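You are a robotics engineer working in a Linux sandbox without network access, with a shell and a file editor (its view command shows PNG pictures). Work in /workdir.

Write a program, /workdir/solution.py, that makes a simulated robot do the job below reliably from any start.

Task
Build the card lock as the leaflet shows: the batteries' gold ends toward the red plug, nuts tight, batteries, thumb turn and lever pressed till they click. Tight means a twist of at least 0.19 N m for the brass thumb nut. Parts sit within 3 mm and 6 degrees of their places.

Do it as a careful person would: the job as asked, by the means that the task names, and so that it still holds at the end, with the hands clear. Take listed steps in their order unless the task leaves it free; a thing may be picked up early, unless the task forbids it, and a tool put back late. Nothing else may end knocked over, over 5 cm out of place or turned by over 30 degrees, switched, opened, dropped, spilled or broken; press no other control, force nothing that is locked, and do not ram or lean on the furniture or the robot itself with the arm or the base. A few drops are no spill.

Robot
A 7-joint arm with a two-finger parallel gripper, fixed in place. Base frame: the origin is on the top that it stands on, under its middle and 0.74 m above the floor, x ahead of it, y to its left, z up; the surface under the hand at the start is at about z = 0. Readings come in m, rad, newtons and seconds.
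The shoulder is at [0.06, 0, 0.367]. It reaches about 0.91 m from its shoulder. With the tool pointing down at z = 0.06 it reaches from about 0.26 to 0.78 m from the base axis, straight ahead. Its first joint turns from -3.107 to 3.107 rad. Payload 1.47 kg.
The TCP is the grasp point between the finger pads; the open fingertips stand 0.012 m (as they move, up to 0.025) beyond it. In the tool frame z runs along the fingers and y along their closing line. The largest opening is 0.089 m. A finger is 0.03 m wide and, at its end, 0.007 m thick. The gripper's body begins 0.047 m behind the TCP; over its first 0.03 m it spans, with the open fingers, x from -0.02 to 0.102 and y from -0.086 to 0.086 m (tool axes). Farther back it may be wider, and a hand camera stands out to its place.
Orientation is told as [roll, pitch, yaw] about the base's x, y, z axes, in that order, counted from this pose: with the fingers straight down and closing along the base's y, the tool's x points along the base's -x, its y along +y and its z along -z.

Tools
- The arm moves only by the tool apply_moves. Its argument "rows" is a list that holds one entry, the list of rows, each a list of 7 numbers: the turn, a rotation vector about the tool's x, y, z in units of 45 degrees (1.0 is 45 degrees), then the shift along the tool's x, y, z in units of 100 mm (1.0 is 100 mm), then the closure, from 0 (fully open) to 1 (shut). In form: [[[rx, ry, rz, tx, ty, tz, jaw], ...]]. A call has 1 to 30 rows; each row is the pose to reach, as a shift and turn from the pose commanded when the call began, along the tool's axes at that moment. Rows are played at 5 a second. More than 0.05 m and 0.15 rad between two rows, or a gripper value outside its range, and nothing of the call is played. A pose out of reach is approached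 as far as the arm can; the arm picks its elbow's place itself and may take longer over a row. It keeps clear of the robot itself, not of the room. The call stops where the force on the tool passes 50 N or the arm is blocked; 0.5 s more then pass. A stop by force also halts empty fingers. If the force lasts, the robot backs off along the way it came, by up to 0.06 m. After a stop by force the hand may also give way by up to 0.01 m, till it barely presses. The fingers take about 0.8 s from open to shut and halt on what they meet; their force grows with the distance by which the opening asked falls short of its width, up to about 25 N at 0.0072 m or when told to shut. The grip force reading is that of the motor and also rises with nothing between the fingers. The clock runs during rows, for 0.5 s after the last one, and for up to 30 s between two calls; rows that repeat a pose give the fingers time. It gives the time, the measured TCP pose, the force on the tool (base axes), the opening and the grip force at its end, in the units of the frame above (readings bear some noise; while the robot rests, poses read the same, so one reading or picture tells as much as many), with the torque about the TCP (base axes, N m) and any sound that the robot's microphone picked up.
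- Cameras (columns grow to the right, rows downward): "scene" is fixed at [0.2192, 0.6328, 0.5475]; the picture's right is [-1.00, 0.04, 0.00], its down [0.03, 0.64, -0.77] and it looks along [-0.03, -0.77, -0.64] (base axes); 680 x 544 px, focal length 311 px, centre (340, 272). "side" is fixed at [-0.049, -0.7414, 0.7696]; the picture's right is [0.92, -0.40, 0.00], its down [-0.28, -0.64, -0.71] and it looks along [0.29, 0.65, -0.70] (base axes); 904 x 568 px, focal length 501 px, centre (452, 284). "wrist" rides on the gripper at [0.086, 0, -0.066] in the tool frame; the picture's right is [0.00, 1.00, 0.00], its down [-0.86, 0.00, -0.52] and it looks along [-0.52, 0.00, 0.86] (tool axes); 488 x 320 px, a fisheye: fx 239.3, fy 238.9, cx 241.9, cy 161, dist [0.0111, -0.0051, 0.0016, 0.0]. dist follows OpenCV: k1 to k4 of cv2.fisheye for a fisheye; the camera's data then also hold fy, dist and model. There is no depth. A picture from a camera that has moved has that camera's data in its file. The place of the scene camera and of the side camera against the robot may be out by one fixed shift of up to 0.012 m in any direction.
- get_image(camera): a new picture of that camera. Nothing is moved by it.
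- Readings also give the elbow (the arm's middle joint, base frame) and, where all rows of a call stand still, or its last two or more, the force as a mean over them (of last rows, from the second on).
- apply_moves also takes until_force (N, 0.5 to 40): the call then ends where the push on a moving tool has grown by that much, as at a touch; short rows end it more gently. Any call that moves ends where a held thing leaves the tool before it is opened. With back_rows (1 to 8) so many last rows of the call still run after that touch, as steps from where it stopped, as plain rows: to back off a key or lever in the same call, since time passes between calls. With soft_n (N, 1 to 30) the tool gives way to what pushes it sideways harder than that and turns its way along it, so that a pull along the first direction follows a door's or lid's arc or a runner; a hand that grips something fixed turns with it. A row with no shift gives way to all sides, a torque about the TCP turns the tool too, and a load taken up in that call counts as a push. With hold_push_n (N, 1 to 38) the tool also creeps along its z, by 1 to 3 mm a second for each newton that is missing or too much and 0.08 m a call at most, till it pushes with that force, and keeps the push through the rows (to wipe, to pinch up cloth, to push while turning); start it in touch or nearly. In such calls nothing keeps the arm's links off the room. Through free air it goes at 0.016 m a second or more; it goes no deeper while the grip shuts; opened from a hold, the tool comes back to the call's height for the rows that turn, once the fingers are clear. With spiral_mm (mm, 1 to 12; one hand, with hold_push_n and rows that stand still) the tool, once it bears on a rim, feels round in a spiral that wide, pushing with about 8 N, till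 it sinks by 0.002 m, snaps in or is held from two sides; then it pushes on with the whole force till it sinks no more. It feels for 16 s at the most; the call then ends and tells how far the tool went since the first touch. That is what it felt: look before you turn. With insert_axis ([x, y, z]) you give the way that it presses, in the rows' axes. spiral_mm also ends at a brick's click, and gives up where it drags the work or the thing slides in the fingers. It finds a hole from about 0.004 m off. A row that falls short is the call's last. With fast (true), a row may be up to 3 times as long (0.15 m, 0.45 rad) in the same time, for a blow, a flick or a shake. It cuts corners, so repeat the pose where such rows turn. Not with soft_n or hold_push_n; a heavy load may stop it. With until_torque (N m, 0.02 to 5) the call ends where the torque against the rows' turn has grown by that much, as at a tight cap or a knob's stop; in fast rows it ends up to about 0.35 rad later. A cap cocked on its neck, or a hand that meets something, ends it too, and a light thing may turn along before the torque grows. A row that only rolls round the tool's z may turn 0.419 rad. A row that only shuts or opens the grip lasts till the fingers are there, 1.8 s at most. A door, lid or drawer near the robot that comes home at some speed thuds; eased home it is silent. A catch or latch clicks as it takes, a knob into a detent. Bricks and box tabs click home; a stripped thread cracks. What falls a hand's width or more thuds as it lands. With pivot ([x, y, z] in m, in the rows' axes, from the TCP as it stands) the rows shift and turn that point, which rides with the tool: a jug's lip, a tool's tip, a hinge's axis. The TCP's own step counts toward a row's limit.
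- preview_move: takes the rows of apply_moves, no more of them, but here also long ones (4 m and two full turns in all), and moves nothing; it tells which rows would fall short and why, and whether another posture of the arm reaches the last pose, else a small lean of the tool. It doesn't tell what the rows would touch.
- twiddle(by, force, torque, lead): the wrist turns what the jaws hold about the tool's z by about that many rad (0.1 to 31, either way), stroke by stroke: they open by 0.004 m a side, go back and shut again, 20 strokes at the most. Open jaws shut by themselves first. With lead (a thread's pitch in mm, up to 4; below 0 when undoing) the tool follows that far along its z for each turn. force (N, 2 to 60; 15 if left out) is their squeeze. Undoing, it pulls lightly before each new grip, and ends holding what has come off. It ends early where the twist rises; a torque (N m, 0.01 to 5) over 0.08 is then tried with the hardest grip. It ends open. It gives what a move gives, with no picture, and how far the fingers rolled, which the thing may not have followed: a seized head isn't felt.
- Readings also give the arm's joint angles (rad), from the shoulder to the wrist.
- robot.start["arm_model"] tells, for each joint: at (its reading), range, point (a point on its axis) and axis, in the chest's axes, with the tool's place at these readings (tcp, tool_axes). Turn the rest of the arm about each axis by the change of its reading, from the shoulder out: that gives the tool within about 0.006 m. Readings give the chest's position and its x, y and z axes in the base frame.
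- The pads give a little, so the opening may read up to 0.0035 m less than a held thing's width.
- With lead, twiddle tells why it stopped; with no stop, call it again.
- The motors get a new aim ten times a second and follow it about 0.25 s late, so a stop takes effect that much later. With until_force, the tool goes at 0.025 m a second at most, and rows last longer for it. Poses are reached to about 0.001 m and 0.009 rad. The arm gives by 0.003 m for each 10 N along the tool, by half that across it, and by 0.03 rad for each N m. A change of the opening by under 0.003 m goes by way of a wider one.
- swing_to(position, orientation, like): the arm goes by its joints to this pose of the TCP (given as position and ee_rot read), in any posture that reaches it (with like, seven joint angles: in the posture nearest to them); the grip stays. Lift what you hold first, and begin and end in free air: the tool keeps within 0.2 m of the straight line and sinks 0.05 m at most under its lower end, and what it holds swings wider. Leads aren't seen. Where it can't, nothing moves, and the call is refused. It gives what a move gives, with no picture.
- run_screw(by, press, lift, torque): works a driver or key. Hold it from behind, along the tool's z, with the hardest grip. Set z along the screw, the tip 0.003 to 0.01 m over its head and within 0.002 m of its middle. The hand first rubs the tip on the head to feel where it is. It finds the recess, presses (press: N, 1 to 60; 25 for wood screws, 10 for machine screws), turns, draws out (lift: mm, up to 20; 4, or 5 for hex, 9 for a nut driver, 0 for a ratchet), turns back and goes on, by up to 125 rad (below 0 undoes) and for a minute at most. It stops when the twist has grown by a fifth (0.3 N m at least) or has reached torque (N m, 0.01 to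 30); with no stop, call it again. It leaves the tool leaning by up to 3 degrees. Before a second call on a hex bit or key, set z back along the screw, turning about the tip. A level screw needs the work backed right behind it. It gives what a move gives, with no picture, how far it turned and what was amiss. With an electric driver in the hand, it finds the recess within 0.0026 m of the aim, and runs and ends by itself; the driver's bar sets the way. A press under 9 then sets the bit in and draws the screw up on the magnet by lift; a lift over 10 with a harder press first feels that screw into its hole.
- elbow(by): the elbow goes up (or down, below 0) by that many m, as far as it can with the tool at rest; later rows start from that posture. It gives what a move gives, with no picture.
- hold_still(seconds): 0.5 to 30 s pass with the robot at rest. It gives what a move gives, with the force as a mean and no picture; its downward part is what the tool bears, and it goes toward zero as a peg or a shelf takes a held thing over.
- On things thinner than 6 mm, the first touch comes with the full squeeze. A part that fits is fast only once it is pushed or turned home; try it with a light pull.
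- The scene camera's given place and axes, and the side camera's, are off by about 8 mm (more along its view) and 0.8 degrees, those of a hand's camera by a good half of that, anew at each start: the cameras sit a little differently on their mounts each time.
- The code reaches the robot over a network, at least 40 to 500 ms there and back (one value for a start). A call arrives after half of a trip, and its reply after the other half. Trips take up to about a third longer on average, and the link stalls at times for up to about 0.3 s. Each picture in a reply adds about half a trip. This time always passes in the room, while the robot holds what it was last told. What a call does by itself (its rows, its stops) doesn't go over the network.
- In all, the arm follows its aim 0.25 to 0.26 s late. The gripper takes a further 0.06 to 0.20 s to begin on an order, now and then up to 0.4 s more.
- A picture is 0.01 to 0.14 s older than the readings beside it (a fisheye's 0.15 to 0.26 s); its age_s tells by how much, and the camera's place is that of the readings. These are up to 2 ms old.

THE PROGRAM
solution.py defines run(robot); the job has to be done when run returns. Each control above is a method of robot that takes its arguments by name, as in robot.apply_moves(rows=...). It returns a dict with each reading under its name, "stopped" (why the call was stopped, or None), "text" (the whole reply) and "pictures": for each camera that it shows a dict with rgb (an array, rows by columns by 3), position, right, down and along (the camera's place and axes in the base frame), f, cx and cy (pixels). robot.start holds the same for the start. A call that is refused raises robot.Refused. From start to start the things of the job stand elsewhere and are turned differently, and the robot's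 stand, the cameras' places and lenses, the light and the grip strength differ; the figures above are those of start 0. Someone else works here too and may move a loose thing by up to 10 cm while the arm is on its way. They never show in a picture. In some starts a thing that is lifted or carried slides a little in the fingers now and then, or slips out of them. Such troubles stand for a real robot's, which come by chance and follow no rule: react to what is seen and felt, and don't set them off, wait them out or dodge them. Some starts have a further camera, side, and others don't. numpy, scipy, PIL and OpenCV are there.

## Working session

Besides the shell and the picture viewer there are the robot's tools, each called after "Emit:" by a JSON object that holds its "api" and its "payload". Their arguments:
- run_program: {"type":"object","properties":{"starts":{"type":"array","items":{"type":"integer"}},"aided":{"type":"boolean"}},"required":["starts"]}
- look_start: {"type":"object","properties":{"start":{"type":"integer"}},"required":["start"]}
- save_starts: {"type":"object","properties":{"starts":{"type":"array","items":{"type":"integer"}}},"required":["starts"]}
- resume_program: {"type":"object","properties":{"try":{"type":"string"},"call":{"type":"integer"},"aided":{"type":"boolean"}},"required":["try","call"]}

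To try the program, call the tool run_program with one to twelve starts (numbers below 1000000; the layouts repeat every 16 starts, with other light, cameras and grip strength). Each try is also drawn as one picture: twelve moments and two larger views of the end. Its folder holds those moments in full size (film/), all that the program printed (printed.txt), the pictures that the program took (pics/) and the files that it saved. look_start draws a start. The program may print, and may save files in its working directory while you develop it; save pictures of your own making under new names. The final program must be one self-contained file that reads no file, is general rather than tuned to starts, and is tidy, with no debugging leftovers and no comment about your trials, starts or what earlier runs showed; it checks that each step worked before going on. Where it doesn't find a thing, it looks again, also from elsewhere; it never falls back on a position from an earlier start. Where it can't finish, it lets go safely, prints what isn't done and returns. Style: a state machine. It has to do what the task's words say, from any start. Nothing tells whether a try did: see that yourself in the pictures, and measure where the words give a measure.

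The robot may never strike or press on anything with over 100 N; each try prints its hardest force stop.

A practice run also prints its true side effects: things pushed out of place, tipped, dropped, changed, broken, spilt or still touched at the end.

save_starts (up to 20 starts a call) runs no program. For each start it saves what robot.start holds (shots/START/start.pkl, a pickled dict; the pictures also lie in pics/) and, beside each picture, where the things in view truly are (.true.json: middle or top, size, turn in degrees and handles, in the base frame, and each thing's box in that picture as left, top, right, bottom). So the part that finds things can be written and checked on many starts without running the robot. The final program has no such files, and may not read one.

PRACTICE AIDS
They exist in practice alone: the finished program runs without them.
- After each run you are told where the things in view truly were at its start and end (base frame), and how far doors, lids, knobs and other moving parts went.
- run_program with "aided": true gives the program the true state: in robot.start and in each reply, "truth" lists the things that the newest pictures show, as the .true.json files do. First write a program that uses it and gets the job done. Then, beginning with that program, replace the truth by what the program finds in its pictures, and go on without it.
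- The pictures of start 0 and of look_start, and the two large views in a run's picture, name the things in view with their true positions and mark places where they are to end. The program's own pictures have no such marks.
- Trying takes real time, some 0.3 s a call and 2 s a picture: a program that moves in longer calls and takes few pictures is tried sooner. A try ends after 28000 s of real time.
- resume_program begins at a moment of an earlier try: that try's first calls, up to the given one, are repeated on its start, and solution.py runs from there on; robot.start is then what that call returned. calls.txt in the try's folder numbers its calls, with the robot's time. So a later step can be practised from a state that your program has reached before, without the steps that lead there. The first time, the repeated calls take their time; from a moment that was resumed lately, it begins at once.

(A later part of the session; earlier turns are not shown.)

View /workdir/v/a.png

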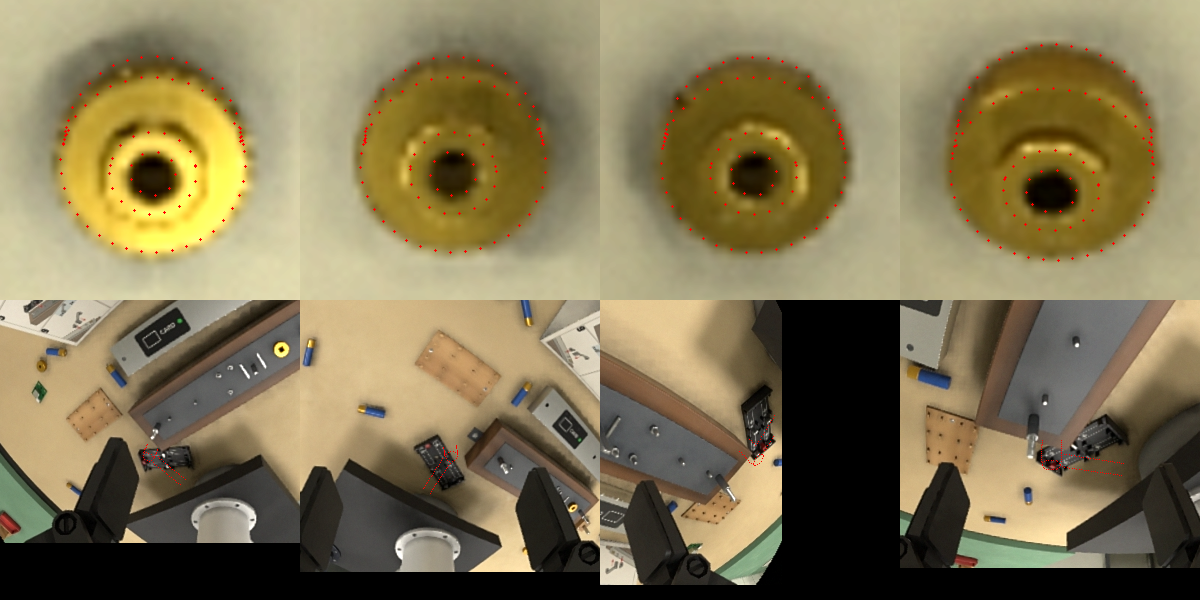

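```bash
cd /workdir; ls; ls dev; wc -l dev/p*.py
```

```text
dev
pics
runs
shots
solution.py
start0
v
base16.pkl
build.sh
cal.pkl
cal2.pkl
dbg.py
dims.py
ds.py
e1.py
e2.py
e3.py
e4.py
e5.py
e6.py
e7.py
e8.py
ev18.sh
final.py
fit0.py
k0.py
k1.py
k2.py
k3.py
k4.py
k5.py
layouts.pkl
ld.py
lib0.py
logw.py
mkcal.py
p0_head.py
p1_parts.py
p1_shapes.py
p2_find.py
p2_fit.py
p2_scene.py
p2_view.py
p3_kin.py
p3_plan.py
p4_arm.py
p5_job.py
resume.txt
rp.py
sn.py
t1.py
t10.py
t11.py
t12.py
t13.py
t14.py
t15.py
t16.py
t17.py
t18.py
t19.py
t2.py
t20.py
t21.py
t22.py
t23.py
t3.py
t30.py
t31.py
t32.py
t33.py
t34.py
t35.py
t36.py
t37.py
t38.py
t39.py
t4.py
t40.py
t41.py
t42.py
t5.py
t50.py
t51.py
t52.py
t6.py
t60.py
t61.py
t62.py
t63.py
t64.py
t65.py
t66.py
t67.py
t68.py
t7.py
t8.py
t9.py
tones.pkl
tw.py
vw.py
   76 dev/p0_head.py
  130 dev/p1_parts.py
  113 dev/p1_shapes.py
  125 dev/p2_find.py
   65 dev/p2_fit.py
  187 dev/p2_scene.py
   89 dev/p2_view.py
  207 dev/p3_kin.py
  109 dev/p3_plan.py
  100 dev/p4_arm.py
  431 dev/p5_job.py
 1632 total
```

```bash
cd /workdir; cat dev/p5_job.py
```

```text
# ---------------------------------------------------------------- the job

HOVER = 0.014
NUT_TORQUE = 0.28
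MOST_SETBACKS = 12
LOW_THINGS = box(0, 0, 4000, 4000, -100, 25)  # what may lie on the table unseen


class Job:
    """The state machine. Each state is a method that returns the next one; a Setback leads to `recover`."""

    def __init__(self, robot):
        self.arm, self.camera, self.scene = Arm(robot), Camera(robot.start), Scene()
        self.rng, self.todo, self.views, self.before, self.shunned = np.random.default_rng(0), list(STEPS), [], [], []
        self.source = self.part = self.grasp = self.held = self.target = self.entry = self.after_take = None
        self.unseen = self.focus = None
        self.setbacks = self.sweeps = self.tries = 0
        self.has_overview = False

    def run(self):
        state = self.find_lock
        while state:
            try:
                state = state()
            except (Setback, self.arm.robot.Refused) as setback:
                print("Setback:", setback)
                self.setbacks += 1
                self.shunned += [self.entry] * (isinstance(setback, OutOfReach) and self.entry is not None)
                state = None if state == self.finish else self.recover if self.setbacks < MOST_SETBACKS else self.finish
        print("Not done: " + ", ".join(step.kind.name for step in self.todo) if self.todo else "The lock is built.")

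    @property
    def step(self):
        return self.todo[0]

    # ------------------------------------------------------------ getting about and looking

    def space(self):
        balls = hand_balls(self.arm.width)
        if self.held is not None:
            balls = np.vstack([balls, part_balls(self.part.kind, inverse(self.held))])
        return Space(balls, self.scene.obstacles() + [LOW_THINGS], self.shunned)

    def travel(self, goal):
        """Goes to the posture, in pieces short enough to leave the robot no choice of way; tells whether it got there."""
        self.entry = goal
        for _ in range(4):
            way = self.space().route(self.arm.q, goal)
            if way is None:
                break
            pieces = [q for a, b in zip([self.arm.q] + way, way)
                      for q in np.linspace(a, b, int(abs(b - a)[:6].max() / 1.2) + 2)[1:]]
            refused = next((q for q in pieces if not self.arm.swing(q)), None)
            if refused is None:
                return True
            self.shunned.append(refused)
        self.shunned.append(goal)
        return False

    def view(self):
        return View(self.camera, self.arm.picture(), self.arm.at, self.arm.width)

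    def look_at(self, point, distance, yaws=None, leans=(0.3, 0.1, 0.5, -0.1, -0.4, 0.8)):
        """A view with the point near its middle, or None if there is no such place for the hand."""
        space, best = self.space(), (np.inf, None)
        screens = [solid for solid in self.scene.covers() if solid.distance(point) > 0.015]
        ahead = carry(self.camera.mount, np.array([0, -0.13, 0.99]) * distance)
        yaws = azimuth_of(point) + PI + np.arange(-3, 5) * PI / 4 if yaws is None else yaws
        for (rank, lean), yaw in itertools.product(enumerate(leans), yaws):
            T = flat(0, 0, 0, yaw) @ pose(turn=(0, lean, 0)) @ FINGERS_DOWN
            T = shifted(T, point - T[:3, :3] @ ahead)
            if (0.2 * rank < best[0] and clearance(balls_at(T, space.balls), space.solids) > 0.02
                    and not hidden(point[None], (T @ self.camera.mount)[:3, 3], screens, -0.008)[0]):
                q, cost = space.posture(T, self.arm.q, 0.1, 0.025)
                best = (cost + 0.2 * rank, q) if cost + 0.2 * rank < best[0] else best
        return self.view() if best[1] is not None and self.travel(best[1]) else None

    def observe(self, view):
        self.scene.observe(view)
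        spots = self.unseen
        self.unseen = spots[~(view.shows(view.project(spots)) & ~hidden(spots, view.eye, self.scene.covers(), 0.003)
                              & (norm(spots - view.eye) < min(0.48, 1.45 * view.eye[2])))]

    def suspect(self, point, radius):
        """Something has changed round this point, so it has to be looked at again."""
        spots = spots_in_reach()
        self.focus = point * [1, 1, 0]
        self.unseen = np.unique(np.vstack([self.unseen, spots[norm(spots - self.focus) < radius]]), axis=0)

    # ------------------------------------------------------------ states: getting to know the room

    def find_lock(self):
        arm, scene = self.arm, self.scene
        arm.open_to(WIDEST)
        arm.rise(max(0, 0.32 - arm.aim[2, 3]), step=0.04, rest=0)
        self.views = []
        for azimuth, radius in ((-0.6, 0.3), (0.6, 0.3), (0, 0.3), (-1.3, 0.35), (1.3, 0.35), (-0.5, 0.45), (0.5, 0.45)):
            point = carry(flat(*SHOULDER[:2], 0, azimuth), (radius, 0, 0)) + self.rng.normal(0, 0.02 * bool(self.setbacks), 3)
            view = self.look_at(point, 0.42, [azimuth + PI], [0.2])
            self.views += [view] * (view is not None)
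            if len(self.views) > 1:
                self.camera.table_tone = table_tone(self.views)
                for view in self.views:
                    scene.map_table(view)
                    scene.find_base(view)
                if scene.base:
                    scene.find_leaflet(self.views)
                    return self.calibrate
        raise Setback("the lock base wasn't found")

    def calibrate(self):
        """Looks at the base from several sides, and fits its pose and the camera's place on the hand together."""
        scene, near, given = self.scene, [], self.camera.mount
        for x, yaw in ((0.1, 0), (0.1, PI / 2), (0.1, PI), (-0.1, PI), (-0.1, PI / 2), (-0.1, 0)):
            yaws = yaw_of(scene.facing) + yaw + np.array([0, 0.4, -0.4])
            view = self.look_at(carry(scene.facing, (x, 0, 0.047)), 0.19, yaws, [0, 0.2, -0.2])
            near += [view] * (view is not None)
        self.views += near
        fit = fit_base_and_mount(scene.base.T, near, self.views)
        if fit.match < 0.78:
            scene.base, self.camera.mount = None, given
            raise Setback("the lock base doesn't match its pictures")
        scene.base.T, scene.table = fit.T, scene.table[:0]
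        scene.find_leaflet(self.views)
        self.unseen, self.focus = spots_in_reach(), fit.T[:3, 3]
        for view in self.views:
            scene.map_table(view)
        for view in self.views:
            self.observe(view)
        return self.record

    def survey(self):
        """Looks closely at what is in doubt, and where it hasn't looked yet, until the parts needed are known."""
        scene = self.scene
        needed = [source_kind(step) for step in self.todo[:1 if self.has_overview else None]]
        missing = [kind for kind in needed if sum(thing.is_sure for thing in scene.of_kind(kind)) < needed.count(kind)]
        if not missing:
            self.has_overview, self.sweeps = True, 0
            return self.choose
        doubtful = [thing for kind in missing for thing in scene.of_kind(kind) if not thing.is_sure and thing.visits < 2]
        spots = self.unseen[[scene.on_table(spot) for spot in self.unseen]] if len(self.unseen) else self.unseen
        if doubtful:
            doubtful[0].visits, doubtful[0].grade = doubtful[0].visits + 1, min(doubtful[0].grade, 2.0)
            point, distance = doubtful[0].T[:3, 3] + 0.01 * UP, 0.27 - 0.04 * doubtful[0].visits
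        elif len(spots):
            weights = np.exp(-norm(spots - self.focus) / 0.2)
            point, distance = spots[((norm(spots[:, None] - spots) < 0.15) @ weights).argmax()], 0.32
            self.unseen = self.unseen[norm(self.unseen - point) > 0.05]
        else:
            return self.start_afresh
        self.arm.open_to(WIDEST)
        view = self.look_at(point, distance)
        if view:
            self.observe(view)
        return self.survey

    def start_afresh(self):
        """The whole table has been looked over in vain: forgets what may be mistaken, and looks once more."""
        self.sweeps += self.has_overview
        if self.sweeps > 2:
            print(f"No {self.step.kind.name} was found.")
            return self.finish
        if self.has_overview:
            self.scene.things = [thing for thing in self.scene.things if thing.kind.radius > 0.05 and thing.is_sure]
            self.suspect(self.focus, 2.0)
        self.has_overview = True
        return self.survey

    # ------------------------------------------------------------ states: fetching a part

    def part_at(self, thing):
        if thing.kind is BLOCK:
            return Thing(SPINDLE, thing.T @ flat(0, 0, 0.004))
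        lifted = any(solid.distance(thing.T[:3, 3]) < 0 for tray in self.scene.of_kind(TRAY) for solid in tray.hull()[:1])
        return Thing(thing.kind, flat(*thing.T[:2, 3], 0.004 * lifted, yaw_of(thing.T)))

    def seat_for(self, hold, width):
        """The cheapest of the step's seats for a part held like this: its cost, its pose and the posture above it."""
        step, solids, best = self.step, self.scene.obstacles(), (np.inf, None, None)
        for seat in seats_of(step, self.scene.base.T):
            T = seat @ hold
            lowest = shifted(T, UP * (0.011 if step.kind is BATTERY else step.rest))
            q, cost = way_in(lowest, shifted(T, UP * (step.rise + HOVER)), width + 0.006, solids, self.shunned,
                             None if self.held is None else self.arm.q)
            best = (cost, seat, q) if cost < best[0] else best
        return best

    def way_to(self, thing, grasp, near=None):
        T = self.part_at(thing).T @ grasp.hold
        solids = self.scene.obstacles(thing) + placed(BLOCK.hull[:1], thing.T) * (thing.kind is BLOCK)
        return way_in(T, backed_off(T), grasp.opening, solids, self.shunned, near)

    def exact_plans(self, thing):
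        """The grasps with which the thing can be both taken and fitted."""
        for grasp in exact_grasps(self.step.kind):
            if self.way_to(thing, grasp)[0] is not None:
                seat_cost, seat, above = self.seat_for(grasp.hold, grasp.width)
                if seat is not None:
                    entry, cost = self.way_to(thing, grasp, above)
                    yield Plan(grasp.cost + cost + seat_cost - thing.trust, thing, grasp, entry)

    def rough_plans(self, thing):
        """The grasps with which the thing can at least be taken."""
        for grasp in rough_grasps(self.step.kind, self.rng):
            entry, cost = self.way_to(thing, grasp)
            if entry is not None:
                yield Plan(grasp.cost + cost, thing, grasp, entry)

    def choose(self):
        """Picks the part and the grasp for the next step, and goes there."""
        things = [thing for thing in self.scene.of_kind(source_kind(self.step)) if thing.is_sure]
        for plans_for, self.after_take in ((self.exact_plans, self.bring), (self.rough_plans, self.set_down)):
            plans = [plan for thing in things for plan in itertools.islice(plans_for(thing), 24) if plan.entry is not None]
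            if plans:
                _, self.source, self.grasp, entry = min(plans, key=lambda plan: plan.cost)
                self.arm.open_to(self.grasp.opening)
                if not self.travel(entry):
                    raise Setback(f"no way to the {self.step.kind.name}")
                return self.approach
        for thing in things:
            thing.grade = thing.visits = 0
        raise Setback(f"no grasp for the {self.step.kind.name}")

    def approach(self):
        """Measures the part from close by, twice on the way down, and follows it if it has moved a little."""
        arm, scene, kind = self.arm, self.scene, self.source.kind
        for distance in (0.025, 0.0):
            planned, grade = self.part_at(self.source).T, self.source.grade
            self.source.grade = 0
            self.observe(self.view())
            self.source.grade = self.source.grade or grade
            same = [thing for thing in scene.of_kind(kind) if is_near(kind, thing.T, planned)]
            if not same:
                arm.must_move(backed_off(planned @ self.grasp.hold), rest=0)
                self.suspect(planned[:3, 3], 0.13)
                return self.survey
            self.source = same[0]
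            self.source.T = nearest_twin(kind, self.source.T, planned)
            self.part = self.part_at(self.source)
            T = self.part.T @ self.grasp.hold
            if distance:
                arm.must_move(backed_off(T, distance + 0.02), rest=0)
                arm.must_move(backed_off(T, distance), step=0.01, until_force=6.0)
        arm.must_move(arm.corrected(backed_off(T, 0.004)), step=0.004, until_force=6.0)
        arm.move(arm.corrected(T), step=0.002, until_force=4.0)
        return self.take

    def take(self):
        arm, part, grasp = self.arm, self.part, self.grasp
        held = inverse(arm.at) @ part.T
        arm.open_to(0)
        if not -0.0045 < arm.width - grasp.width < (0.003 if self.after_take == self.bring else 0.01):
            raise Setback(f"the fingers closed to {arm.width / MM:.0f} mm on the {part.kind.name}")
        self.held, self.tries = centred(part.kind, held, grasp), 0
        if self.source.kind is not BLOCK:
            self.scene.things.remove(self.source)
        self.focus = part.T[:3, 3]
        arm.must_move(shifted(backed_off(arm.aim, 0.016), UP * 0.004), step=0.005, rest=0)
        arm.must_move(backed_off(arm.aim, BACK_OFF - 0.02))
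        return self.after_take

    def free_places(self):
        """Poses for the held part on open table in easy reach, the nearest first."""
        kind, scene, spots = self.part.kind, self.scene, spots_in_reach()
        reach = norm((spots - SHOULDER)[:, :2])
        spots = spots[(reach > 0.27) & (reach < 0.6) & (norm(spots[:, None] - self.unseen).min(1, initial=1) > 0.03)]
        outline, solids = part_balls(kind, np.eye(4)), scene.obstacles() + STAND
        for spot in spots[np.argsort(norm(spots - self.arm.at[:3, 3]))]:
            for turn in np.array([0, 1, -1, 2, -2, 3, -3, 4]) * PI / 4:
                T = flat(*spot[:2], 0, yaw_of(self.arm.at @ self.held) + turn)
                if scene.on_table(spot, kind.radius + 0.04) and clearance(balls_at(T, outline), solids) > 0.03:
                    yield T

    def set_down(self):
        """Puts the part on a free place, where it can be taken properly."""
        arm, kind = self.arm, self.part.kind
        for place in itertools.islice(self.free_places(), 200):
            T = place @ self.grasp.hold
            entry, cost = way_in(T, backed_off(T), self.grasp.opening, self.scene.obstacles(), self.shunned)
            if cost < 1.0 and self.travel(entry):
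                arm.must_move(backed_off(T, 0.025), rest=0)
                arm.push(shifted(T, -UP * 0.002), 4.0, 0.003)
                arm.open_to(self.grasp.opening)
                self.held = None
                self.scene.things.append(Thing(kind, place, 0.0))
                arm.must_move(backed_off(arm.aim))
                self.suspect(place[:3, 3], 0.08)
                return self.survey
        raise Setback(f"no place to put the {kind.name} down")

    # ------------------------------------------------------------ states: fitting a part

    def bring(self):
        _, self.target, above = self.seat_for(inverse(self.held), self.grasp.width)
        if above is None:
            raise Setback(f"the {self.step.kind.name} can't be fitted as it is held")
        return self.align if self.travel(above) else self.bring

    def align(self):
        """Measures how the part lies in the fingers; small differences are left to the sense of touch."""
        kind, view = self.part.kind, self.view()
        if self.arm.width < self.grasp.width - 0.005:
            raise Setback(f"the {kind.name} is no longer in the fingers")
        is_large = kind in (HOLDER, COVER)
        slack = (0.002 * is_large, 0.0003, 0.003, 0, 0.04 * is_large, 0.1 * (kind is CAM))
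        fit = refine(placed(kind.looks, self.held), view.tool, [view], slack, (8, 6, 4, 3, 2, 1.5))
        change = np.r_[(inverse(view.tool) @ fit.T)[:3, 3], turn_of(inverse(view.tool) @ fit.T)]
        change *= (abs(change) > np.maximum(3 * fit.spread, (0.0012, 1, 0.001, 1, 0.05, 0.01))) * (fit.match > 0.5)
        self.held = pose(change[:3], change[3:]) @ self.held
        return self.insert

    def height_left(self):
        return (self.arm.at @ self.held)[2, 3] - self.target[2, 3] - self.step.rest

    def insert(self):
        """Lowers the part onto its seat, and feels for the hole if it stands on the rim."""
        arm, step = self.arm, self.step
        T = self.target @ inverse(self.held)
        arm.has_clicked = False
        if all(arm.move(arm.corrected(shifted(T, UP * (step.rise + above))), 0.003, until_force=5.0) for above in (0.006, 0.002)):
            arm.push(arm.corrected(shifted(T, UP * (step.rest - 0.003))), 5.0)
        if self.height_left() > 0.002:
            arm.feel(0.003 + 0.0015 * self.tries)
        if self.height_left() < 0.0045:
            return self.tighten if step.fastening == "thread" else self.centre if step.kind is COVER else self.release
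        self.tries += 1
        arm.must_move(shifted(T, UP * (step.rise + HOVER)), step=0.005)
        if self.tries > 2:
            raise Setback(f"the {step.kind.name} doesn't go on")
        return self.align

    def centre(self):
        """Feels the ends of the cover's play on the studs and holds it midway: the thumb turn's catch needs that."""
        arm, axes = self.arm, self.target[:3, :2].T
        hole = carry(self.held, (0.05, 0, 0))
        T = shifted(self.target @ inverse(self.held), UP * (self.height_left() + 0.0015))
        middle = np.zeros(2)
        for k, sign in itertools.product((0, 1), (1, -1)):
            arm.must_move(T)
            if arm.move(shifted(T, sign * 0.007 * axes[k]), 0.0005, until_force=4.0):
                raise Setback("the cover isn't on its studs")
            middle[k] += axes[k] @ carry(arm.at, hole) / 2
        for count in range(20):
            arm.must_move(T)
            miss = middle - axes @ carry(arm.at, hole)
            if norm(miss) < 0.00015 + 0.00001 * count:
                break
            T = shifted(T, 0.6 * miss @ axes)
        return self.release

    def tighten(self):
        for _ in range(6):
            if self.arm.screw(NUT_TORQUE):
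                return self.release
        raise Setback("the nut doesn't get tight")

    def release(self):
        arm, step = self.arm, self.step
        if step.fastening == "click" and step.kind is not BATTERY:
            arm.push(shifted(arm.aim, -UP * 0.012), 18.0, 0.001)
        arm.open_to(max(arm.width, self.grasp.width + 0.008))
        self.held = None
        arm.rise(0.01, step=0.005, rest=0)
        arm.rise(0.04)
        return self.press if step.fastening == "click" and not arm.has_clicked else self.verify

    def press(self):
        """Presses the part home with the shut fingertips."""
        arm, kind = self.arm, self.step.kind
        T = self.target @ flat(0, 0, kind.height + fingertip(0), yaw_of(self.grasp.hold @ FINGERS_DOWN)) @ FINGERS_DOWN
        arm.open_to(0)
        arm.must_move(shifted(T, UP * 0.025))
        arm.push(arm.corrected(shifted(T, -UP * 0.012)), 3.0)
        arm.push(shifted(arm.aim, -UP * 0.018), 30.0, 0.001)
        arm.must_move(shifted(T, UP * 0.045))
        arm.open_to(0.05)
        return self.verify

    def verify(self):
        """Looks at the part on its seat."""
        step, view = self.step, self.view()
        others = placed(BASE.looks[4:], self.scene.base.T) * (step.kind not in (NUT, THUMB_TURN, LEVER))
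        seen = search(step.kind, view, self.target, 0.004, [], 0.1)
        fit = refine(step.kind.looks, self.target, [view], (0.001, 0.001, 0, 0, 0, 0.03), (4, 3, 2, 1.5), others)
        print(step.kind.name, f"{seen.score:.2f} {fit.match:.2f} {norm((fit.T - self.target)[:2, 3]) / MM:.1f}", self.arm.has_clicked)
        if fit.match < 0.3 or (seen.score < 0.3 and fit.match < 0.6):
            raise Setback(f"the {step.kind.name} isn't on its seat")
        self.scene.fitted.append(Thing(step.kind, self.target))
        self.todo.pop(0)
        return self.record if self.todo else self.finish

    def record(self):
        """Takes pictures of the lock as it now stands: a part that falls on it will show against them."""
        self.arm.open_to(WIDEST)
        self.before = [(self.arm.q, self.view()) for q, _ in self.before[::-1] if self.travel(q)]
        yaws = yaw_of(self.scene.facing) + np.array([-2, -1.57, -1.14, 1.14, 1.57, 2])
        for x, leans in ((-0.09, [0.4, 0.2]), (0.0, [-0.1, 0.8, 0.1]), (0.09, [0.4, 0.2]))[len(self.before):]:
            view = self.look_at(carry(self.scene.facing, (x, 0, 0.05)), 0.24, yaws, leans)
            self.before += [(self.arm.q, view)] * (view is not None)
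        return self.survey

    # ------------------------------------------------------------ states: setbacks and the end

    def recover(self):
        """Gets clear. A part that is still held is put down; one that was lost is looked for."""
        arm = self.arm
        if self.unseen is None:
            return self.find_lock
        if self.held is not None and arm.width > self.grasp.width - 0.005:
            return self.set_down
        place = arm.at[:3, 3] if self.held is None else (arm.at[:3, 3] + self.focus) / 2
        self.suspect(place, 0.15 + norm(place - arm.at[:3, 3]))
        self.held = None
        if self.source in self.scene.things:
            self.source.grade = self.source.visits = 0
        arm.open_to(max(arm.width + 0.006, self.grasp.opening if self.grasp else 0))
        if arm.at[2, 3] < 0.13:
            arm.move(backed_off(arm.aim, 0.05), step=0.008)
        return self.survey

    def finish(self):
        """Lets go of what is held, on the table, and lifts the hand clear."""
        if self.held is not None:
            self.set_down()
        self.arm.move(backed_off(self.arm.aim, 0.03))


def run(robot):
    Job(robot).run()
```

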